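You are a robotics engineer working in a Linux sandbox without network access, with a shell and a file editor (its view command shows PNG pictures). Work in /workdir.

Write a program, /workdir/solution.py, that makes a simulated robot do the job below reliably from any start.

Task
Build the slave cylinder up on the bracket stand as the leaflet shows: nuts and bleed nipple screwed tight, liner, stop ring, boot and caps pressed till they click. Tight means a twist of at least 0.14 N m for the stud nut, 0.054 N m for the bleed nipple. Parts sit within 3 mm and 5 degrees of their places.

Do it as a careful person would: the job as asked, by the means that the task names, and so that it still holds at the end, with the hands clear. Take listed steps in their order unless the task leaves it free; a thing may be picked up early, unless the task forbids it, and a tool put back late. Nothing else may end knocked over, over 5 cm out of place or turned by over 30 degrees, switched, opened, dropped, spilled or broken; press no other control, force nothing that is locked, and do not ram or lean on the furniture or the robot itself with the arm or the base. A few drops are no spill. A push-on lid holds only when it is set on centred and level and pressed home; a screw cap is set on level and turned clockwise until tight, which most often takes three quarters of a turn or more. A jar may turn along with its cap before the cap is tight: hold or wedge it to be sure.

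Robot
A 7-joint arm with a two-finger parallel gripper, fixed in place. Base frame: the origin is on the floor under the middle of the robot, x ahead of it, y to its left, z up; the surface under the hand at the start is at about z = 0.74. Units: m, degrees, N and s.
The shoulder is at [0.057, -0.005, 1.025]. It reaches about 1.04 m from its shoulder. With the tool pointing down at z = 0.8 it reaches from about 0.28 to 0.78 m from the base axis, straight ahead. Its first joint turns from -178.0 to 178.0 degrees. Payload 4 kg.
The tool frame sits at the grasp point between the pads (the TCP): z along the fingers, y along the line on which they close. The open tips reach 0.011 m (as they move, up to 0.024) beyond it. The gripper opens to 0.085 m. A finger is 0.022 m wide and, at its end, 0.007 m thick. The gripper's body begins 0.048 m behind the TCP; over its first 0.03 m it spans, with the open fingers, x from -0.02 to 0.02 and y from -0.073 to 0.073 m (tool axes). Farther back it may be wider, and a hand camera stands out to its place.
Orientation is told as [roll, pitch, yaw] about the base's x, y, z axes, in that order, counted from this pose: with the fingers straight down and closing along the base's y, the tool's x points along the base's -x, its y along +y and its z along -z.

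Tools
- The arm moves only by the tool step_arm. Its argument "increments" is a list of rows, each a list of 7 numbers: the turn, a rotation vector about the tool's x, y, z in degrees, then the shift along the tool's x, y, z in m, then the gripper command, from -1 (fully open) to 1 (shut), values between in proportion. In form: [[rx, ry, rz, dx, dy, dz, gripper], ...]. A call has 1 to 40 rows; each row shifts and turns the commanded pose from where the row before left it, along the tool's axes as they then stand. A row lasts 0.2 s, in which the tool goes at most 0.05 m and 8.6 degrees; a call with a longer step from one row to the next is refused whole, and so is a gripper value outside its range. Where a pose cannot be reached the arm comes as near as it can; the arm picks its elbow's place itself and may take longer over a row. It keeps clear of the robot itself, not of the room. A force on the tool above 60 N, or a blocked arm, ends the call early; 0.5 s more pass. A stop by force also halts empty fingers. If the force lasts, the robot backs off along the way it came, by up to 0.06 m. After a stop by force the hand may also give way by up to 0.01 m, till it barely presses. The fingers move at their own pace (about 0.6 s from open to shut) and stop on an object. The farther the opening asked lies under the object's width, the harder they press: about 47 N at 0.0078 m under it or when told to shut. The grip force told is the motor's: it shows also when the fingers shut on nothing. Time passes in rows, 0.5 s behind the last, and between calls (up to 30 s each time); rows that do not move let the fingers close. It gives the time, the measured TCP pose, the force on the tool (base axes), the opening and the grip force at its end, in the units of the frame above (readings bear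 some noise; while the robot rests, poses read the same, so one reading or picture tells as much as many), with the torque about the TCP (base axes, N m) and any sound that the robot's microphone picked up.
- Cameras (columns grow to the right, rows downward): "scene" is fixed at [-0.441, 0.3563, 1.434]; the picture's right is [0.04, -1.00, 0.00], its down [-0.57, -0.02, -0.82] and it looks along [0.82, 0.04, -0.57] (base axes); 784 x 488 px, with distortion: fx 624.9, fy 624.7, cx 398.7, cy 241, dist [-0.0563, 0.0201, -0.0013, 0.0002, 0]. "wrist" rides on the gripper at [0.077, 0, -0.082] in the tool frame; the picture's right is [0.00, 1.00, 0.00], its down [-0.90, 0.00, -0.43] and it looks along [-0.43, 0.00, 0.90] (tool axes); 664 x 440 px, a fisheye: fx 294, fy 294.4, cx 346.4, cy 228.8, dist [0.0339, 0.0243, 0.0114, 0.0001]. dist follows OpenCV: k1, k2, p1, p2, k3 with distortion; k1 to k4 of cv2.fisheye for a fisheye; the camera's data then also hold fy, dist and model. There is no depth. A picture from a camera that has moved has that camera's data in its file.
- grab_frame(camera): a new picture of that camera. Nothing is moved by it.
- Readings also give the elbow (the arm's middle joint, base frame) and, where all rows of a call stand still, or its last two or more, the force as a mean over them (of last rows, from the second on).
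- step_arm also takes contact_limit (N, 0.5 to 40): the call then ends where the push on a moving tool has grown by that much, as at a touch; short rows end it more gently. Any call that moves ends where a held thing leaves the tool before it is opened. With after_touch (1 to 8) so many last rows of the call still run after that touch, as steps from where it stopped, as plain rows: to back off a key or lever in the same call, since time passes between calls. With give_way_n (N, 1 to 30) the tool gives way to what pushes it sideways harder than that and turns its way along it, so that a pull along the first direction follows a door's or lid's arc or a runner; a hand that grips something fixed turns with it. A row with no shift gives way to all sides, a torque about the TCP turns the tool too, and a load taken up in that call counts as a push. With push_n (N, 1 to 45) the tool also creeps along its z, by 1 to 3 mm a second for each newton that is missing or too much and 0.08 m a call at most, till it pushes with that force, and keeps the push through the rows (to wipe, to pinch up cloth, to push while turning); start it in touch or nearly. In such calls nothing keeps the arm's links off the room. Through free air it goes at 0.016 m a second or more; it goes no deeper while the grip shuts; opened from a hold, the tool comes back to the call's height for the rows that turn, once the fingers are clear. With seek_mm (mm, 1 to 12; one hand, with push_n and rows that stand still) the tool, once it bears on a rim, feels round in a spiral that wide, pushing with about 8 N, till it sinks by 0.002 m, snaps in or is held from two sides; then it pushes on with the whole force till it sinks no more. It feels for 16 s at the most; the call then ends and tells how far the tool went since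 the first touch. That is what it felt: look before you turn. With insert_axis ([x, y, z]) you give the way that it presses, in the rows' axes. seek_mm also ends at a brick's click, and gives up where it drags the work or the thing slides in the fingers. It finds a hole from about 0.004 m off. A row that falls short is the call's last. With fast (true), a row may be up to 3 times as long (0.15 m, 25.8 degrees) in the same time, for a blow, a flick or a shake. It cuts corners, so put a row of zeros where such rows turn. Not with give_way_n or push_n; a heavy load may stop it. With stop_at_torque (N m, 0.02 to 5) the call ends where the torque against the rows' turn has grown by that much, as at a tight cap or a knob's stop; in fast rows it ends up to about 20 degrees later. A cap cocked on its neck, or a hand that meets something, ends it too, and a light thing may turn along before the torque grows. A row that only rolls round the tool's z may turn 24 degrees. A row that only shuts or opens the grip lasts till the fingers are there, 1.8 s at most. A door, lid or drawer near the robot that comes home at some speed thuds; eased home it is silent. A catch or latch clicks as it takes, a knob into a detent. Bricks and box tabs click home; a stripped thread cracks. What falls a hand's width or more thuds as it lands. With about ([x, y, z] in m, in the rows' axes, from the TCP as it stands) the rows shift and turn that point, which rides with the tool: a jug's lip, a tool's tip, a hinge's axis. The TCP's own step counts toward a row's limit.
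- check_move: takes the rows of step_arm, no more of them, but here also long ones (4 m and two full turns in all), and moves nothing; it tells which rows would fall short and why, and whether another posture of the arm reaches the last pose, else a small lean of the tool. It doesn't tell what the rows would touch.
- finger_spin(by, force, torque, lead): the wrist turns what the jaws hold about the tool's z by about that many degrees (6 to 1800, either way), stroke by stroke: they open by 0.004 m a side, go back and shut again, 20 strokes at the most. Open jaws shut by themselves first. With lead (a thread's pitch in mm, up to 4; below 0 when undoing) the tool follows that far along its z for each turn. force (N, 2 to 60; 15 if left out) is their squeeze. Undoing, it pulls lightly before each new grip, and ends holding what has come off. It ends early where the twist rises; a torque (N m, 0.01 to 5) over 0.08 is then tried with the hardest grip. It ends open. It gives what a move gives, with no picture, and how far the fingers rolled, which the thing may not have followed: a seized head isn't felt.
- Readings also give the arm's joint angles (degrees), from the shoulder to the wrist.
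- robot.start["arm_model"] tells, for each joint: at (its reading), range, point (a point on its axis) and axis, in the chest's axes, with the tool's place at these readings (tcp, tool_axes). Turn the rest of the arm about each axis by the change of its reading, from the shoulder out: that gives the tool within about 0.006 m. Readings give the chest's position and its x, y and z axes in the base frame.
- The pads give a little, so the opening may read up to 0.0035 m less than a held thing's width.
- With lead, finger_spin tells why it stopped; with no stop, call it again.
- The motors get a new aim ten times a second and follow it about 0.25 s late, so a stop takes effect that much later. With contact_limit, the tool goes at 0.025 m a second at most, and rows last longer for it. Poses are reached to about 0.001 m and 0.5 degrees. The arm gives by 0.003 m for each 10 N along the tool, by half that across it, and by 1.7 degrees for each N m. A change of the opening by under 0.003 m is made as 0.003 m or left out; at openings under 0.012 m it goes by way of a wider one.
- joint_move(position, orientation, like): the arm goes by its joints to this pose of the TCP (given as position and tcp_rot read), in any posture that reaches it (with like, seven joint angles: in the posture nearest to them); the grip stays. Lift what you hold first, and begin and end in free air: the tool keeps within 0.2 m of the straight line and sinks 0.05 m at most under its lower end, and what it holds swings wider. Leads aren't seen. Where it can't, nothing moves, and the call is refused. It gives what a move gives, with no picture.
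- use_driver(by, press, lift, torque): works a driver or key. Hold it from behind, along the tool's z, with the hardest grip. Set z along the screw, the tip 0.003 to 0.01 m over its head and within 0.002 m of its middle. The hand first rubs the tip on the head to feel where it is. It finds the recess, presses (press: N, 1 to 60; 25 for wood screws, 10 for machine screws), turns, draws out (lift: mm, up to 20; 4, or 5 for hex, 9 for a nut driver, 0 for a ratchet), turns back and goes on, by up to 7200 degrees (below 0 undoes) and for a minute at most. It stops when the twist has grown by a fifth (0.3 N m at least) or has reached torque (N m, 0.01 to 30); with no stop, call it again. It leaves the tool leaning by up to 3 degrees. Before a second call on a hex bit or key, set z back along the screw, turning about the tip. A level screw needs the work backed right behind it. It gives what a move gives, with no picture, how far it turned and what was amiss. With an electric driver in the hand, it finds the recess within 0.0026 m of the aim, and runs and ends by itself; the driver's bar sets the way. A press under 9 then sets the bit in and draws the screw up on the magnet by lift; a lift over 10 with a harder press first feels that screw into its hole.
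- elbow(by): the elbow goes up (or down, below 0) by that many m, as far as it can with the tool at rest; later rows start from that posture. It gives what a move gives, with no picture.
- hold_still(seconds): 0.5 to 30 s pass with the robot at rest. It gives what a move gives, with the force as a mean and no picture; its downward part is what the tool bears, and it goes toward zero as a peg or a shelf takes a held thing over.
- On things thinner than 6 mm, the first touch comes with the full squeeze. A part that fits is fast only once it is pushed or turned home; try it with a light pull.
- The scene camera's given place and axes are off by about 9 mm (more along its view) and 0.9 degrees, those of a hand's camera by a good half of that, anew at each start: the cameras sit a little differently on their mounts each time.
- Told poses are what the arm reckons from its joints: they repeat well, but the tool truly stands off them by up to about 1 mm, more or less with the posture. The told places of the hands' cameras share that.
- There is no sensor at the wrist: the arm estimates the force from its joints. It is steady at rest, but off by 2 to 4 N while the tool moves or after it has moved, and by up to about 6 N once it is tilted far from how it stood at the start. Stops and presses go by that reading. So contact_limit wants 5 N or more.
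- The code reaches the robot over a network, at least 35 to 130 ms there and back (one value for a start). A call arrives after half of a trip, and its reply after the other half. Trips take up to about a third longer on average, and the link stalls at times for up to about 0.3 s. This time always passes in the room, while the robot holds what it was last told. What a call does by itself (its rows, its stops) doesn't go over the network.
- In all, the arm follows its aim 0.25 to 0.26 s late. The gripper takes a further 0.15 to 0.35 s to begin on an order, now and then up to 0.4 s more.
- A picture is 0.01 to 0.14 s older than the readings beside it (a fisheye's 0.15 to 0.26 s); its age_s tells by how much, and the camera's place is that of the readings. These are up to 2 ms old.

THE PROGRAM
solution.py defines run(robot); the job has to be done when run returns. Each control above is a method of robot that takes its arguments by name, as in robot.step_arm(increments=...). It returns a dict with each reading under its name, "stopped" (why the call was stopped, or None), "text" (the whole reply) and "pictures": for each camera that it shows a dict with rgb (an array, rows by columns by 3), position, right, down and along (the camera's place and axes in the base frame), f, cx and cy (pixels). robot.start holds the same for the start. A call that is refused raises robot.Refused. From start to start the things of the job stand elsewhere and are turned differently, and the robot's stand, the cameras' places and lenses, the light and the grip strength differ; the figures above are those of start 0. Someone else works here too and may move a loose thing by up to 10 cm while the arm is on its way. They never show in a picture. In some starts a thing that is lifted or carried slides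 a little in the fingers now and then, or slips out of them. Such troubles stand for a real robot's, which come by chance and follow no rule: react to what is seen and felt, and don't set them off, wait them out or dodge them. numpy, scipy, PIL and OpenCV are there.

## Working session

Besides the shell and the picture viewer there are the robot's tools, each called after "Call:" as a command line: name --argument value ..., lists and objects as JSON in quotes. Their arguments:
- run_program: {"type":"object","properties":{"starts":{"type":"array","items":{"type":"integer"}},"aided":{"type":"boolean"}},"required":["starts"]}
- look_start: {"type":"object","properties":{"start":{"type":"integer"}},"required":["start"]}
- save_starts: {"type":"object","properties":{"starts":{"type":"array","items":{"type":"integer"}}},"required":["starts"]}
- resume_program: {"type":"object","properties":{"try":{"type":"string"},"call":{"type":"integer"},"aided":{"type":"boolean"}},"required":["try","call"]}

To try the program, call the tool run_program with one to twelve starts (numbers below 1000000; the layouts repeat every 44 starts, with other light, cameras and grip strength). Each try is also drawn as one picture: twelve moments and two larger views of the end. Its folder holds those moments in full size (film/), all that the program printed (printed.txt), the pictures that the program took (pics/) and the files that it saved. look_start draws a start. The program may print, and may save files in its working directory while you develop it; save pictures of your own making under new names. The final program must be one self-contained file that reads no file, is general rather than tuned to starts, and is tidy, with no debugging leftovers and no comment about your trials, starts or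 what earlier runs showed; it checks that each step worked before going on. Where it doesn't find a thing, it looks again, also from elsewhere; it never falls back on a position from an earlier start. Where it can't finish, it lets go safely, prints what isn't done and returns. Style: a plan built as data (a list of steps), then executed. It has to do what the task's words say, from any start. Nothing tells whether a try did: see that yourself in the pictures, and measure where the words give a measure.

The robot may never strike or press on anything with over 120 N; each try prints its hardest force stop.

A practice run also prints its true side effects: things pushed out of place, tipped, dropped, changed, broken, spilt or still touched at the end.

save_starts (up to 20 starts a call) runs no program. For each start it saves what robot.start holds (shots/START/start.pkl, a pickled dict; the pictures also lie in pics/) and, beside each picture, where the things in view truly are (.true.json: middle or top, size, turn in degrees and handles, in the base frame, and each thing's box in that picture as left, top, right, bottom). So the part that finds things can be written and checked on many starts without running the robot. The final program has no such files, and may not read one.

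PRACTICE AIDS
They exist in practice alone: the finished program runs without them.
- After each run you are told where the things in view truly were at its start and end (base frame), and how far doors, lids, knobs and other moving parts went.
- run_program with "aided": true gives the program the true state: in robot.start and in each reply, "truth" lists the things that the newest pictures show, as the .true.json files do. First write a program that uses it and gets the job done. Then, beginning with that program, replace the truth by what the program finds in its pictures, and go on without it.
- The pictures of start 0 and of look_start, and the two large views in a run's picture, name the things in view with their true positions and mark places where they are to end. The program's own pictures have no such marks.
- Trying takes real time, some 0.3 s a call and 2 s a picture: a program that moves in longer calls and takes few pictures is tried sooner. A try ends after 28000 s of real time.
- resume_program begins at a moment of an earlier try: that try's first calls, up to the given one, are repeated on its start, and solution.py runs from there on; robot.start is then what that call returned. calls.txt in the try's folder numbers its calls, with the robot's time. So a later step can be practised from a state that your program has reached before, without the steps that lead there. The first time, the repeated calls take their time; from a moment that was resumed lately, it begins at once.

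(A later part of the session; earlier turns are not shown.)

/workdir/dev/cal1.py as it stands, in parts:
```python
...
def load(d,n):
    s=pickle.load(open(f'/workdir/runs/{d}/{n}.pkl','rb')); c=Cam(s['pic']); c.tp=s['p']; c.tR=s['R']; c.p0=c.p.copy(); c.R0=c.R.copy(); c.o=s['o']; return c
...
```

View /workdir/pics/t1.png

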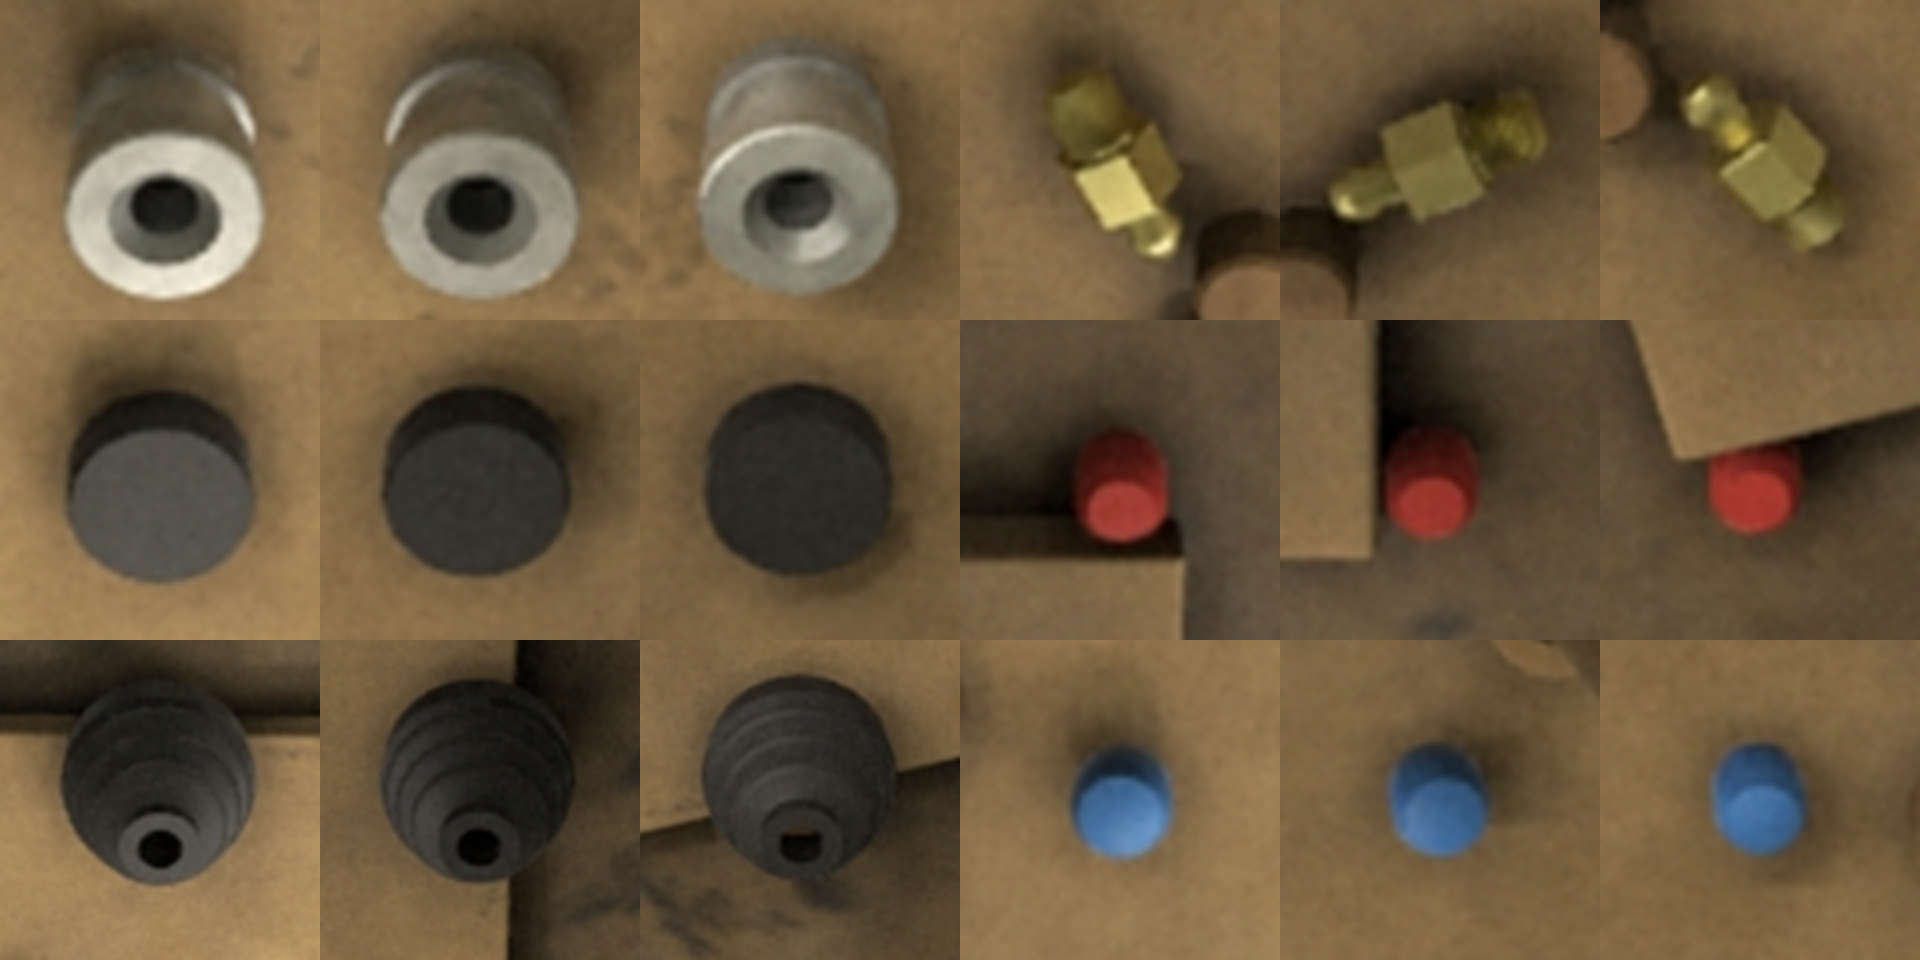

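View /workdir/pics/t.png

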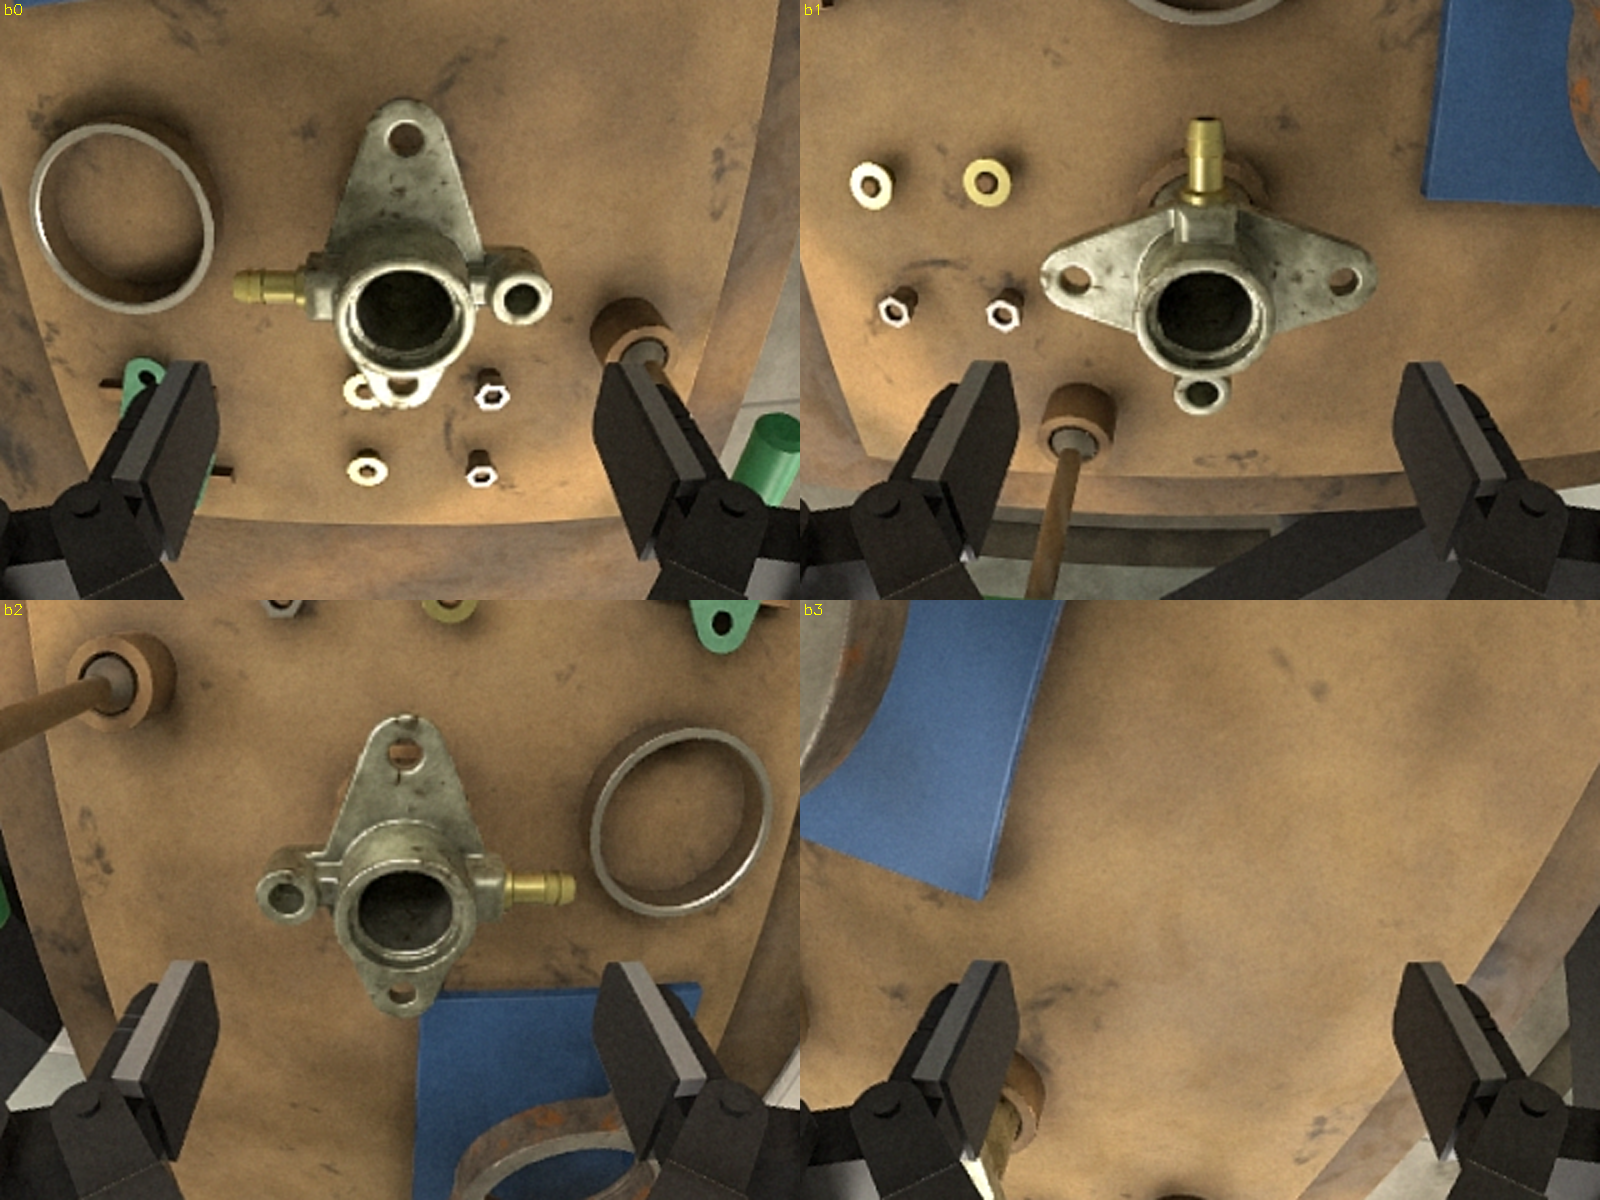

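```bash
cd /workdir; ls; ls dev; cat dev/base.py dev/rob.py dev/kin.py dev/b.sh
```

```text
dev
pics
runs
shots
show_truth.py
solution.py
start0
b.sh
base.py
cal1.py
cal2.py
cal3.py
cal4.py
e1.py
e2.py
e3.py
e4.py
e5.py
edge.py
kin.py
mask.npy
mont.py
p3.pkl
p4.pkl
rob.py
x3.npy
import numpy as np, cv2, pickle, json, math
from scipy.spatial.transform import Rotation as Rot
R0=np.diag([-1.,1,-1])
def rpy2R(r): return Rot.from_euler('xyz',r,degrees=True).as_matrix()@R0
def R2rpy(R): return Rot.from_matrix(R@R0.T).as_euler('xyz',degrees=True)
def unit(v):
    v=np.asarray(v,float); return v/np.linalg.norm(v)
def rotv(ax,deg): return Rot.from_rotvec(unit(ax)*np.radians(deg)).as_matrix()
class Cam:
    def __init__(s,p):
        s.p=np.array(p['position'],float); s.R=np.array([p['right'],p['down'],p['along']],float).T
        u,_,vt=np.linalg.svd(s.R); s.R=u@vt
        s.K=np.array([[p['f'],0,p['cx']],[0,p.get('fy',p['f']),p['cy']],[0,0,1.]]); s.d=np.array(p['dist'],float); s.fish=p['model']=='fisheye'
        s.rgb=p.get('rgb')
    def proj(s,P):
        P=np.asarray(P,float); sh=P.shape[:-1]; c=(P.reshape(-1,3)-s.p)@s.R
        if s.fish:
            r=np.hypot(c[:,0],c[:,1])+1e-12; t=np.arctan2(r,c[:,2]); t2=t*t
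            td=t*(1+t2*(s.d[0]+t2*(s.d[1]+t2*(s.d[2]+t2*s.d[3]))))
            xy=c[:,:2]*(td/r)[:,None]
        else:
            x=c[:,0]/c[:,2]; y=c[:,1]/c[:,2]; r2=x*x+y*y; k1,k2,p1,p2,k3=s.d
            f=1+r2*(k1+r2*(k2+r2*k3))
            xy=np.stack([x*f+2*p1*x*y+p2*(r2+2*x*x),y*f+p1*(r2+2*y*y)+2*p2*x*y],1)
        return (xy*[s.K[0,0],s.K[1,1]]+s.K[:2,2]).reshape(*sh,2)
    def ray(s,uv):
        uv=np.asarray(uv,float); sh=uv.shape[:-1]; xy=(uv.reshape(-1,2)-s.K[:2,2])/[s.K[0,0],s.K[1,1]]
        if s.fish:
            td=np.hypot(*xy.T)+1e-12; t=td.copy()
            for _ in range(12):
                t2=t*t; f=t*(1+t2*(s.d[0]+t2*(s.d[1]+t2*(s.d[2]+t2*s.d[3]))))-td
                df=1+t2*(3*s.d[0]+t2*(5*s.d[1]+t2*(7*s.d[2]+9*t2*s.d[3]))); t=t-f/df
            c=np.c_[xy*(np.sin(t)/td)[:,None],np.cos(t)]
        else:
            n=cv2.undistortPoints(uv.reshape(-1,1,2),s.K,s.d).reshape(-1,2); c=np.c_[n,np.ones(len(n))]; c/=np.linalg.norm(c,axis=1)[:,None]
        return (c@s.R.T).reshape(*sh,3)
    def onz(s,uv,z):
        r=s.ray(uv); return s.p+r*((z-s.p[2])/r[...,2])[...,None]
def tri(cams,uvs):
    A=np.zeros((3,3)); b=np.zeros(3)
    for c,uv in zip(cams,uvs):
        r=c.ray(np.array(uv,float)); M=np.eye(3)-np.outer(r,r); A+=M; b+=M@c.p
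    return np.linalg.solve(A,b)
import time
class Rob:
    def __init__(s,robot):
        s.r=robot; s.g=-1.; s.upd(robot.start); s.n=0; s.cp=s.p.copy(); s.cR=s.R.copy(); s.t0=time.time()
    def upd(s,o):
        s.o=o; s.p=np.array(o['position']); s.R=rpy2R(o['tcp_rot']); return o
    def rows(s,p,R,g=None,step=.04,ang=8.):
        p0=s.cp; Ra=s.cR
        g=s.g if g is None else g
        rv=Rot.from_matrix(Ra.T@R).as_rotvec(); d=np.asarray(p)-p0
        n=max(1,int(math.ceil(max(np.linalg.norm(d)/step,np.degrees(np.linalg.norm(rv))/ang))))
        out=[]; Rc=Ra.copy()
        for i in range(n):
            out.append([*np.degrees(rv/n),*(Rc.T@d/n),g]); Rc=Rc@Rot.from_rotvec(rv/n).as_matrix()
        return [[float(x) for x in r] for r in out]
    def go(s,p=None,R=None,g=None,step=.04,ang=8.,still=0,**kw):
        R=s.cR if R is None else R; p=s.cp if p is None else np.array(p,float)
        if g is not None: s.g=g
        rows=s.rows(p,R,g,step,ang)+[[0,0,0,0,0,0,float(s.g)]]*still
        while rows:
            o=s.upd(s.r.step_arm(increments=rows[:40],**kw)); rows=rows[40:]
            if o['stopped']: break
        if o['stopped'] or 'push_n' in kw or 'give_way_n' in kw: s.cp,s.cR=s.p.copy(),(R if 'give_way_n' not in kw and np.allclose(R,s.cR) else s.R.copy())
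        else: s.cp,s.cR=p.copy(),R.copy()
        return o
    def jm(s,p,R,sw=0.):
        q=ik(p,R,sw); s.upd(s.r.joint_move(position=[float(x) for x in p],orientation=[float(x) for x in R2rpy(R)],like=[float(x) for x in q])); s.cp,s.cR=np.array(p,float),R.copy()
    def err(s,p=None,R=None):
        p=s.cp if p is None else p; R=s.cR if R is None else R
        return f"e{((s.p-p)*1000).round(1)} a{np.degrees(Rot.from_matrix(s.R@R.T).as_rotvec()).round(1)}"
    def log(s,tag=''):
        o=s.o; print(tag,f"w{time.time()-s.t0:.0f}",'t',o['t'],'p',o['position'],s.err(),'F',o['ft_force'],'T',o['ft_torque'],'gap',o['finger_gap'],'gf',o['grasp_force'],o['stopped'] or '',{k:v for k,v in o.items() if k not in KNOWN} or '')
    def shot(s,name=None,cam='wrist'):
        o=s.r.grab_frame(camera=cam); p=o['pictures'][cam]
        if name: pickle.dump({'pic':p,'p':s.p,'R':s.R,'o':{k:v for k,v in s.o.items() if k!='pictures'},'truth':o.get('truth')},open(name+'.pkl','wb'))
        return p
KNOWN=['stopped', 'text', 't', 'position', 'tcp_rot', 'ft_force', 'ft_torque', 'finger_gap', 'grasp_force', 'joint angles', 'elbow', "joints allow a turn about the tool's z of", 'chest position', 'chest axes', 'truth', 'pictures','mean force']
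def frameR(z,x):
    z=unit(z); x=unit(np.asarray(x,float)-z*np.dot(x,z)); return np.array([x,np.cross(z,x),z]).T
CAMP=np.array([.077,0,-.082]); CAMA=np.array([-.432,0,.902])
U=np.array([.70711,-.70711,0]); V=np.array([.70711,.70711,0]); Z=np.array([0,0,1.])
def Rz_(a):
    c,s=np.cos(a),np.sin(a); o=np.zeros_like(c); return np.stack([np.stack([c,-s,o],-1),np.stack([s,c,o],-1),np.stack([o,o,o+1],-1)],-2)
def Ry_(a):
    c,s=np.cos(a),np.sin(a); o=np.zeros_like(c); return np.stack([np.stack([c,o,s],-1),np.stack([o,o+1,o],-1),np.stack([-s,o,c],-1)],-2)
SH=np.array([.06,0,1.0248]); L1,L2,L3=.4208,.3143,.3095
def ik(p,R,sw=0.):
    w=np.asarray(p)-L3*R[:,2]-SH; d=np.linalg.norm(w)
    c=(d*d-L1*L1-L2*L2)/(2*L1*L2)
    if abs(c)>1: return None
    q4=np.arccos(c); n=w/d; up=unit(np.array([0,0,1.])-n*n[2]); side=np.cross(n,up)
    a=np.arccos((L1*L1+d*d-L2*L2)/(2*L1*d)); e=n*np.cos(a)+np.sin(a)*(up*np.cos(sw)+side*np.sin(sw))
    q1=np.arctan2(e[1],e[0]); q2=np.arccos(e[2])
    if e[0]*n[0]+e[1]*n[1]<0: q1=np.arctan2(-e[1],-e[0]); q2=-q2
    A=Rz_(q1)@Ry_(q2); f=A.T@(w-L1*e); q3=-np.arctan2(f[1],f[0]); A=A@Rz_(-q3)@Ry_(q4)
    z=A.T@R[:,2]; q5=-np.arctan2(z[1],z[0]); q6=np.arccos(z[2]); A=A@Rz_(-q5)@Ry_(q6)
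    x=A.T@(-R[:,0]); q7=-np.arctan2(x[1],x[0])
    return np.degrees([q1,q2,q3,q4,q5,q6,q7])
def down(yaw): return rpy2R([0,0,yaw])
#!/bin/bash
cd /workdir; cat dev/base.py dev/rob.py "$@" > solution.py; python3 -c "import ast;ast.parse(open('solution.py').read())"
```

```bash
cd /workdir; cat dev/cal1.py | head -60; cat dev/edge.py; cat dev/cal4.py; cat dev/mont.py; cat show_truth.py
```

```text
import sys,time; sys.path.insert(0,'/workdir/dev')
from base import *
from scipy.optimize import least_squares
U=np.array([.70711,-.70711,0]); V=np.array([.70711,.70711,0]); Z=np.array([0,0,1.]); O=.55*V
def load(d,n):
    s=pickle.load(open(f'/workdir/runs/{d}/{n}.pkl','rb')); c=Cam(s['pic']); c.tp=s['p']; c.tR=s['R']; c.p0=c.p.copy(); c.R0=c.R.copy(); c.o=s['o']; return c
def apply(c,x,e=None):
    c.p=c.p0+c.R0@x[:3]; c.R=c.R0@Rot.from_rotvec(x[3:6]).as_matrix()
    if e is not None: c.p=c.p+e[:3]; c.R=Rot.from_rotvec(e[3:6]).as_matrix()@c.R
def ortho(c,z=.752,res=.001,box=(-.45,.45,-.27,.15)):
    X,Y=np.meshgrid(np.arange(box[0],box[1],res),np.arange(box[3],box[2],-res))
    P=O+X[...,None]*U+Y[...,None]*V+z*Z; uv=c.proj(P).astype(np.float32)
    return cv2.remap(c.rgb,uv[...,0],uv[...,1],cv2.INTER_CUBIC),P,uv
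if __name__=='__main__':
    cs=[load('007_start3',f'k{k}') for k in range(14)]
    for c in cs[:3]: print((c.tR.T@(c.p-c.tp)).round(4),(c.tR.T@c.R).round(4).tolist())
    from mont import mont
    mont([ortho(cs[k])[0] for k in (0,3,5,7,10,12)],2,'/workdir/pics/t.png')
from cal1 import *
np.set_printoptions(suppress=True,linewidth=200)
def circ(c,r,n=48,a0=0,a1=360):
    a=np.radians(np.linspace(a0,a1,n,endpoint=False)); return np.c_[c[0]+r*np.cos(a),c[1]+r*np.sin(a),np.full(n,c[2])],np.c_[-np.sin(a),np.cos(a),0*a]
def line(a,b,n=30):
    a=np.array(a,float);b=np.array(b,float); t=(np.arange(n)+.5)/n; return a+t[:,None]*(b-a),np.tile(unit(b-a),(n,1))
def search(c,P,T,S,mask=None,img=None):
    uv=c.proj(P); t=c.proj(P+T*1e-4)-uv; t/=np.linalg.norm(t,axis=1)[:,None]+1e-12; n=np.c_[t[:,1],-t[:,0]]
    s=np.arange(-S-1,S+1.01,.5)
    img=c.rgb.astype(np.float32) if img is None else img
    pr=0
    for o in(-1,0,1):
        q=(uv[:,None]+n[:,None]*s[None,:,None]+t[:,None]*o).astype(np.float32); pr=pr+cv2.remap(img,q[...,0],q[...,1],cv2.INTER_CUBIC,borderMode=cv2.BORDER_REPLICATE)/3
    g=np.linalg.norm(pr[:,2:]-pr[:,:-2],axis=2); s=s[1:-1]
    k=(g*np.exp(-.5*(s/S)**2))[:,1:-1].argmax(1)+1; i=np.arange(len(k))
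    a,b,d=g[i,k-1],g[i,k],g[i,k+1]; off=s[k]+.25*(a-d)/np.minimum(a-2*b+d,-1e-6)
    ok=(b>=a)&(b>=d)&(b>5)&(uv[:,0]>3)&(uv[:,0]<660)&(uv[:,1]>3)&(uv[:,1]<436)&((P-c.p)@c.R[:,2]>0)
    if mask is not None: ok&=mask[np.clip(uv[:,1],0,439).astype(int),np.clip(uv[:,0],0,663).astype(int)]>0
    return uv+n*off[:,None],n,ok
def fit(cs,model,par,free,mask,Ss=(5,3,2,2),per=False,prior=None):
    """par: dict in mm / deg"""
    par=dict(par)
    if per:
        for k in range(len(cs)):
            for a in'xyz': par.setdefault(f'e{k}{a}',0.)
        free=free+[f'e{k}{a}' for k in range(len(cs)) for a in'xyz']
    def setc(p):
        x=np.r_[p['hx'],p['hy'],p['hz'],p['ha'],p['hb'],p['hc']]/1000
        for k,c in enumerate(cs): apply(c,x,np.r_[[p.get(f'e{k}{a}',0)/1000 for a in'xyz'],0,0,0])
    def world(p,c):
        R=rotv(Z,p['yaw']); o=np.array([p['x'],p['y'],p['z']])/1000
        L=model(p,R.T@(c.p-o)*1000); return np.vstack([l[0] for l in L])/1000@R.T+o,np.vstack([l[1] for l in L])@R.T
    for S in Ss:
        setc(par); ms=[search(c,*world(par,c),S,mask) for c in cs]
        def res(v):
            p=dict(par,**dict(zip(free,v))); setc(p)
            r=[((c.proj(world(p,c)[0])-m[0])*m[1]).sum(1)[m[2]] for c,m in zip(cs,ms)]
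            return np.concatenate(r),np.array([p[f]/.3*3 for f in free if f[0]=='e' and f[1].isdigit()]+[0.])
        v=np.array([par[f] for f in free],float); r,q=res(v)
        J=np.array([(np.concatenate(res(v+.01*e))-np.r_[r,q])/.01 for e in np.eye(len(v))]).T; d=0*v; r0=np.r_[r,q]
        for _ in range(15):
            e=r0+J@d; w=1/(1+(e/(S/6))**2); w[len(r):]=1
            d=-np.linalg.solve(J.T@(J*w[:,None])+1e-4*np.eye(len(v)),J.T@(w*r0))
        par.update(zip(free,v+d))
    setc(par); e=res(v+d)[0]; print('n',len(e),'res',np.percentile(abs(e),[50,75,90]).round(2))
    return par,world
def draw(c,P,box=None,sc=3):
    uv=c.proj(P)
    if box is None: box=np.r_[np.clip(uv.min(0)-10,0,[663,439]),np.clip(uv.max(0)+10,1,[664,440])].astype(int)
    im=cv2.resize(np.ascontiguousarray(c.rgb[box[1]:box[3],box[0]:box[2]]),None,fx=sc,fy=sc,interpolation=cv2.INTER_CUBIC)
    for q in (uv-box[:2]+.5)*sc-.5:
        if np.isfinite(q).all() and abs(q).max()<1e4: cv2.circle(im,tuple((q*16).astype(int).tolist()),16,(255,0,255),-1,cv2.LINE_AA,4)
    return im
def box(x0,x1,y0,y1,zt,zb,cp,n=30):
    return [line((x0,y0,z:=zb if cp[1]<y0 else zt),(x1,y0,z),n),line((x1,y0,z:=zb if cp[0]>x1 else zt),(x1,y1,z),n//2),line((x1,y1,z:=zb if cp[1]>y1 else zt),(x0,y1,z),n),line((x0,y1,z:=zb if cp[0]<x0 else zt),(x0,y0,z),n//2)]
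def show(p,keys): print(' '.join(f'{k}={p[k]:.2f}' for k in keys))
from edge import *
from mont import mont
D='009_start3'
a,b=load(D,'lag0'),load(D,'lag1'); print(a.p-b.p, cv2.phaseCorrelate(a.rgb[:260].mean(2),b.rgb[:260].mean(2)))
cs=[load(D,f'k{k}') for k in range(15)]
mask=np.load('mask.npy'); par=pickle.load(open('p3.pkl','rb'))
def m1(p,cp):
    return box(p['bx0'],p['bx1'],p['by0'],p['by1'],0,0,cp,60)+box(p['sx0'],p['sx1'],p['sy0'],p['sy1'],p['sz'],0,cp)
def m2(p,cp):
    return [circ((p['Lx'],p['Ly'],p['Lz']),p['Lr']),circ((p['Lx'],p['Ly'],p['Lz']),p['Or']),circ((p['Sx'],p['Sy'],p['Sz']),p['Sr'])]
H=['hx','hy','hz','ha','hb','hc']; f1=H+['z','yaw','bx0','bx1','by0','by1','sx0','sx1','sy0','sy1','sz']
f2=['Lx','Ly','Lz','Lr','Or','Sx','Sy','Sz','Sr']
par,w=fit(cs,m1,par,f1,mask); show(par,f1)
par,w=fit(cs,lambda p,c:m1(p,c)+m2(p,c),par,f1+f2,mask); show(par,f1+f2)
for k,c in enumerate(cs):
    q,_=fit([c],lambda p,c:m1(p,c)+m2(p,c),par,['x','y','z'],mask,Ss=(2,2)); print('   ',k,np.round([q[a]-par[a] for a in'xyz'],2))
pickle.dump(par,open('p4.pkl','wb'))
x=np.array([par[h] for h in H])/1000
L=[]
for n,u,v,z in[('pis',.235,-.047,.765),('nip',.238,.062,.758),('seal',.348,-.167,.757),('cap',.438,-.216,.746),('boot',.421,-.027,.77),('tip',.341,.009,.76)]:
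    for j in range(3):
        c=load(D,f'{n}{j}'); apply(c,x); q=c.proj(O+u*U+v*V+z*Z)
        s=120 if n=='boot' else 80
        L.append(cv2.resize(cv2.getRectSubPix(c.rgb,(s,s),tuple(q.round())),(320,320),interpolation=cv2.INTER_CUBIC))
mont(L,6,'/workdir/pics/t.png')
import sys,pickle,cv2,numpy as np
def mont(ims,cols,out,labels=None):
    h=max(i.shape[0] for i in ims); w=max(i.shape[1] for i in ims); rows=-(-len(ims)//cols)
    M=np.zeros((rows*h,cols*w,3),np.uint8)
    for k,i in enumerate(ims):
        i=np.ascontiguousarray(i).copy()
        if labels: cv2.putText(i,str(labels[k]),(3,14),0,.5,(255,255,0),1)
        M[k//cols*h:k//cols*h+i.shape[0],k%cols*w:k%cols*w+i.shape[1]]=i
    cv2.imwrite(out,M[...,::-1])
if __name__=='__main__':
    # mont.py dir cols crop(x0,y0,x1,y1) scale names...
    d,cols,crop,sc=sys.argv[1],int(sys.argv[2]),eval(sys.argv[3]),float(sys.argv[4]); ims=[]
    for n in sys.argv[5:]:
        im=pickle.load(open(f'{d}/{n}.pkl','rb'))['pic']['rgb'] if not n.endswith('png') else cv2.imread(f'{d}/{n}')[...,::-1]
        if crop: im=im[crop[1]:crop[3],crop[0]:crop[2]]
        ims.append(cv2.resize(im,None,fx=sc,fy=sc,interpolation=cv2.INTER_CUBIC if sc>1 else cv2.INTER_AREA))
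    mont(ims,cols,'/workdir/pics/t.png',sys.argv[5:])
import json,sys,pickle
for s in map(int,sys.argv[1:]):
    d=pickle.load(open(f'shots/{s}/start.pkl','rb'))
    print('=== start',s,d['position'],d['tcp_rot'],d['joint angles'],d['pictures']['scene']['position'], d['chest position'])
    th={}
    for c in('scene','wrist'):
        for t in json.load(open(f'shots/{s}/pics/000_{c}.true.json'))['things']:
            th[(t['name'],tuple(t.get('centre',t.get('top',[]))))]=t
    for k in sorted(th):
        t=th[k]; print('  ',{a:b for a,b in t.items() if a!='box'})
```

```bash
cd /workdir; ls runs runs/009_start3 runs/006_start3 | head -150; python3 show_truth.py 3; python3 -c "
import pickle;print(pickle.load(open('dev/p4.pkl','rb')))"; cat dev/e5.py
```

```text
runs:
002_start1
005_start3
006_start3
007_start3
008_start3
009_start3

runs/006_start3:
c0.pkl
c1.pkl
c10.pkl
c11.pkl
c12.pkl
c13.pkl
c14.pkl
c15.pkl
c16.pkl
c17.pkl
c18.pkl
c19.pkl
c2.pkl
c3.pkl
c4.pkl
c5.pkl
c6.pkl
c7.pkl
c8.pkl
c9.pkl
calls.txt
film
film.png
l0.pkl
l1.pkl
l2.pkl
l3.pkl
l4.pkl
l5.pkl
l6.pkl
l7.pkl
l8.pkl
pics
printed.txt
solution.py

runs/009_start3:
b0.pkl
b1.pkl
b2.pkl
b3.pkl
boot0.pkl
boot1.pkl
boot2.pkl
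calls.txt
cap0.pkl
cap1.pkl
cap2.pkl
film
film.png
k0.pkl
k1.pkl
k10.pkl
k11.pkl
k12.pkl
k13.pkl
k14.pkl
k2.pkl
k3.pkl
k4.pkl
k5.pkl
k6.pkl
k7.pkl
k8.pkl
k9.pkl
lag0.pkl
lag1.pkl
nip0.pkl
nip1.pkl
nip2.pkl
pics
pis0.pkl
pis1.pkl
pis2.pkl
printed.txt
seal0.pkl
seal1.pkl
seal2.pkl
solution.py
tip0.pkl
tip1.pkl
tip2.pkl
=== start 3 [0.076, 0.3682, 1.0793] [0.0, 0.0, 0.0] [86.8, 8.0, -0.6, 91.6, 0.1, 80.3, 92.6] [0.199  0.0767 1.8241] [-0.0, 0.0, 1.0248]
   {'name': 'bleed nipple', 'centre': [0.601, 0.265, 0.758], 'size': [0.014, 0.012, 0.028], 'yaw': -110.0, 'tilt': 90, 'foot_top_z': [0.752, 0.764]}
   {'name': 'blue rod tip', 'centre': [0.636, 0.154, 0.76], 'size': [0.016, 0.016, 0.016], 'yaw': -76.0, 'tilt': 0, 'foot_top_z': [0.752, 0.768]}
   {'name': 'brass stop ring', 'centre': [0.556, 0.282, 0.756], 'size': [0.029, 0.029, 0.009], 'yaw': 135.0, 'tilt': 0, 'foot_top_z': [0.752, 0.761]}
   {'name': 'clutch rod', 'centre': [0.672, 0.17, 0.789], 'size': [0.008, 0.008, 0.074], 'yaw': -45.0, 'tilt': 0, 'foot_top_z': [0.752, 0.826]}
   {'name': 'cup seal', 'centre': [0.517, 0.025, 0.757], 'size': [0.025, 0.025, 0.01], 'yaw': -139.0, 'tilt': 0, 'foot_top_z': [0.752, 0.762]}
   {'name': 'cylinder barrel', 'centre': [0.205, 0.464, 0.793], 'size': [0.101, 0.091, 0.082], 'yaw': -45.0, 'tilt': 0, 'foot_top_z': [0.752, 0.834]}
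   {'name': 'cylinder piston', 'centre': [0.522, 0.189, 0.765], 'size': [0.025, 0.025, 0.026], 'yaw': -55.0, 'tilt': 0, 'foot_top_z': [0.752, 0.778]}
   {'name': 'flange gasket', 'centre': [0.199, 0.628, 0.761], 'size': [0.102, 0.05, 0.002], 'yaw': -45.0, 'tilt': 0, 'foot_top_z': [0.76, 0.761]}
   {'name': 'red dust cap', 'centre': [0.546, -0.073, 0.746], 'size': [0.013, 0.013, 0.012], 'yaw': -91.0, 'tilt': 0, 'foot_top_z': [0.74, 0.752]}
   {'name': 'return spring', 'centre': [0.709, 0.184, 0.769], 'size': [0.024, 0.024, 0.034], 'yaw': 13.0, 'tilt': 0, 'foot_top_z': [0.752, 0.786]}
   {'name': 'rubber boot', 'centre': [0.668, 0.072, 0.77], 'size': [0.044, 0.044, 0.036], 'yaw': -166.0, 'tilt': 0, 'foot_top_z': [0.752, 0.788]}
   {'name': 'steel liner', 'centre': [0.279, 0.541, 0.76], 'size': [0.08, 0.08, 0.016], 'yaw': -45.0, 'tilt': 0, 'foot_top_z': [0.752, 0.768]}
   {'name': 'stud nut', 'centre': [0.081, 0.527, 0.763], 'size': [0.013, 0.015, 0.006], 'yaw': -45.0, 'tilt': 0, 'foot_top_z': [0.76, 0.766]}
   {'name': 'stud nut', 'centre': [0.117, 0.491, 0.763], 'size': [0.013, 0.015, 0.006], 'yaw': -45.0, 'tilt': 0, 'foot_top_z': [0.76, 0.766]}
   {'name': 'thick washer', 'centre': [0.12, 0.566, 0.761], 'size': [0.019, 0.019, 0.002], 'yaw': -45.0, 'tilt': 0, 'foot_top_z': [0.76, 0.762]}
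   {'name': 'thick washer', 'centre': [0.156, 0.53, 0.761], 'size': [0.019, 0.019, 0.002], 'yaw': -45.0, 'tilt': 0, 'foot_top_z': [0.76, 0.762]}
{'hx': np.float64(-2.8047808457711), 'hy': np.float64(0.04231226679396607), 'hz': np.float64(-7.988787347275176), 'ha': np.float64(-0.37763027119418935), 'hb': np.float64(-1.7488013898720562), 'hc': np.float64(-3.176177726576816), 'x': 388.9, 'y': 388.9, 'z': np.float64(752.3481095570811), 'yaw': np.float64(-44.95976710007794), 'bx0': np.float64(-369.81251549056634), 'bx1': np.float64(428.703734206186), 'by0': np.float64(-225.05261113742606), 'by1': np.float64(94.14138130579754), 'sx0': np.float64(-99.07505941518451), 'sx1': np.float64(158.7449993756804), 'sy0': np.float64(-70.76182236707797), 'sy1': np.float64(63.93728258298974), 'sz': np.float64(10.783935551582742), 'Lx': np.float64(-25.4500051017258), 'Ly': np.float64(-3.4507803724770483), 'Lz': np.float64(68.22686633504041), 'Lr': np.float64(40.56862183323805), 'Or': np.float64(50.37955110360632), 'Sx': np.float64(85.60630065626009), 'Sy': np.float64(-3.3408459373707173), 'Sz': np.float64(68.01661180999656), 'Sr': np.float64(19.395643188367302)}
def run(robot):
    r=Rob(robot); O=.55*V; k=0
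    def view(u,v,z,yaw,t=0,name=None,jm=True):
        p=O+u*U+v*V+z*Z; R=down(yaw)@rotv([0,1,0],t)
        q=ik(p,R)
        if q is None or abs(q[6])>165 or abs(q[5])>112 or q[3]>142: print('skip',name,q); return
        if r.cp[2]<.93: r.go(np.r_[r.cp[:2],.94])
        r.jm(np.r_[p[:2],max(z,.95)],R)
        r.go(p,R,still=2); r.log(name); r.shot(name)
    for u,v,z,yaw in [(0,-.1,1.05,225),(-.2,-.1,1.0,135),(.2,-.1,1.0,315),(.25,-.1,.95,225),(-.2,-.1,.95,315),(.25,-.1,.95,135),(-.2,-.1,.95,225),(.03,-.05,.95,45+40),(.03,-.05,.95,45-60)]:
        view(u,v,z,yaw,name=f'k{k}'); k+=1
    for yaw in (135,225,315):
        for t in (0,-25): view(.085,-.003,.88,yaw,t,name=f'k{k}'); k+=1
    r.go(r.cp+.05*Z,down(225)); r.shot('lag0'); r.upd(robot.hold_still(seconds=1)); r.shot('lag1')
    k=0
    for yaw in (135,225,315):
        view(-.185,-.08,.875,yaw,name=f'b{k}'); k+=1
    view(-.08,-.13,.81,135+20,name=f'b{k}'); k+=1
    for n,u,v,z in[('pis',.235,-.047,.81),('nip',.238,.05,.8),('seal',.348,-.167,.8),('cap',.438,-.216,.8),('boot',.421,-.027,.83),('tip',.32,.0,.85)]:
        for j,yaw in enumerate((135,225,300)):
            view(u,v,z,yaw,name=f'{n}{j}')
    r.go(r.cp+.1*Z)
```

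View /workdir/start0/pics/000_scene.png

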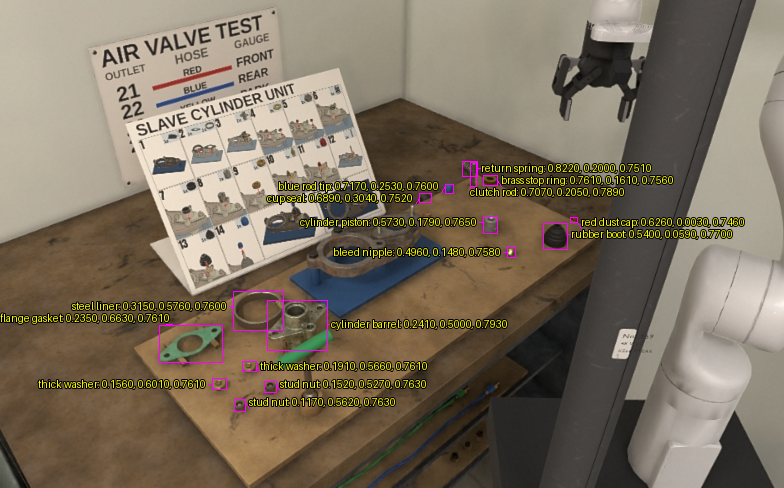

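```bash
cd /workdir; python3 dev/mont.py runs/009_start3 2 "None" 1.3 b0 b1 b2 b3; cp pics/t.png pics/t1.png; python3 dev/mont.py runs/006_start3 3 "None" 1 l0 l1 l2 l3 l4 l5 l6 l7 l8; cp pics/t.png pics/t2.png; ls pics
```

```text
leaf0.png
leaf1.png
leaf2.png
m0.png
m1.png
t.png
t1.png
t2.png
```

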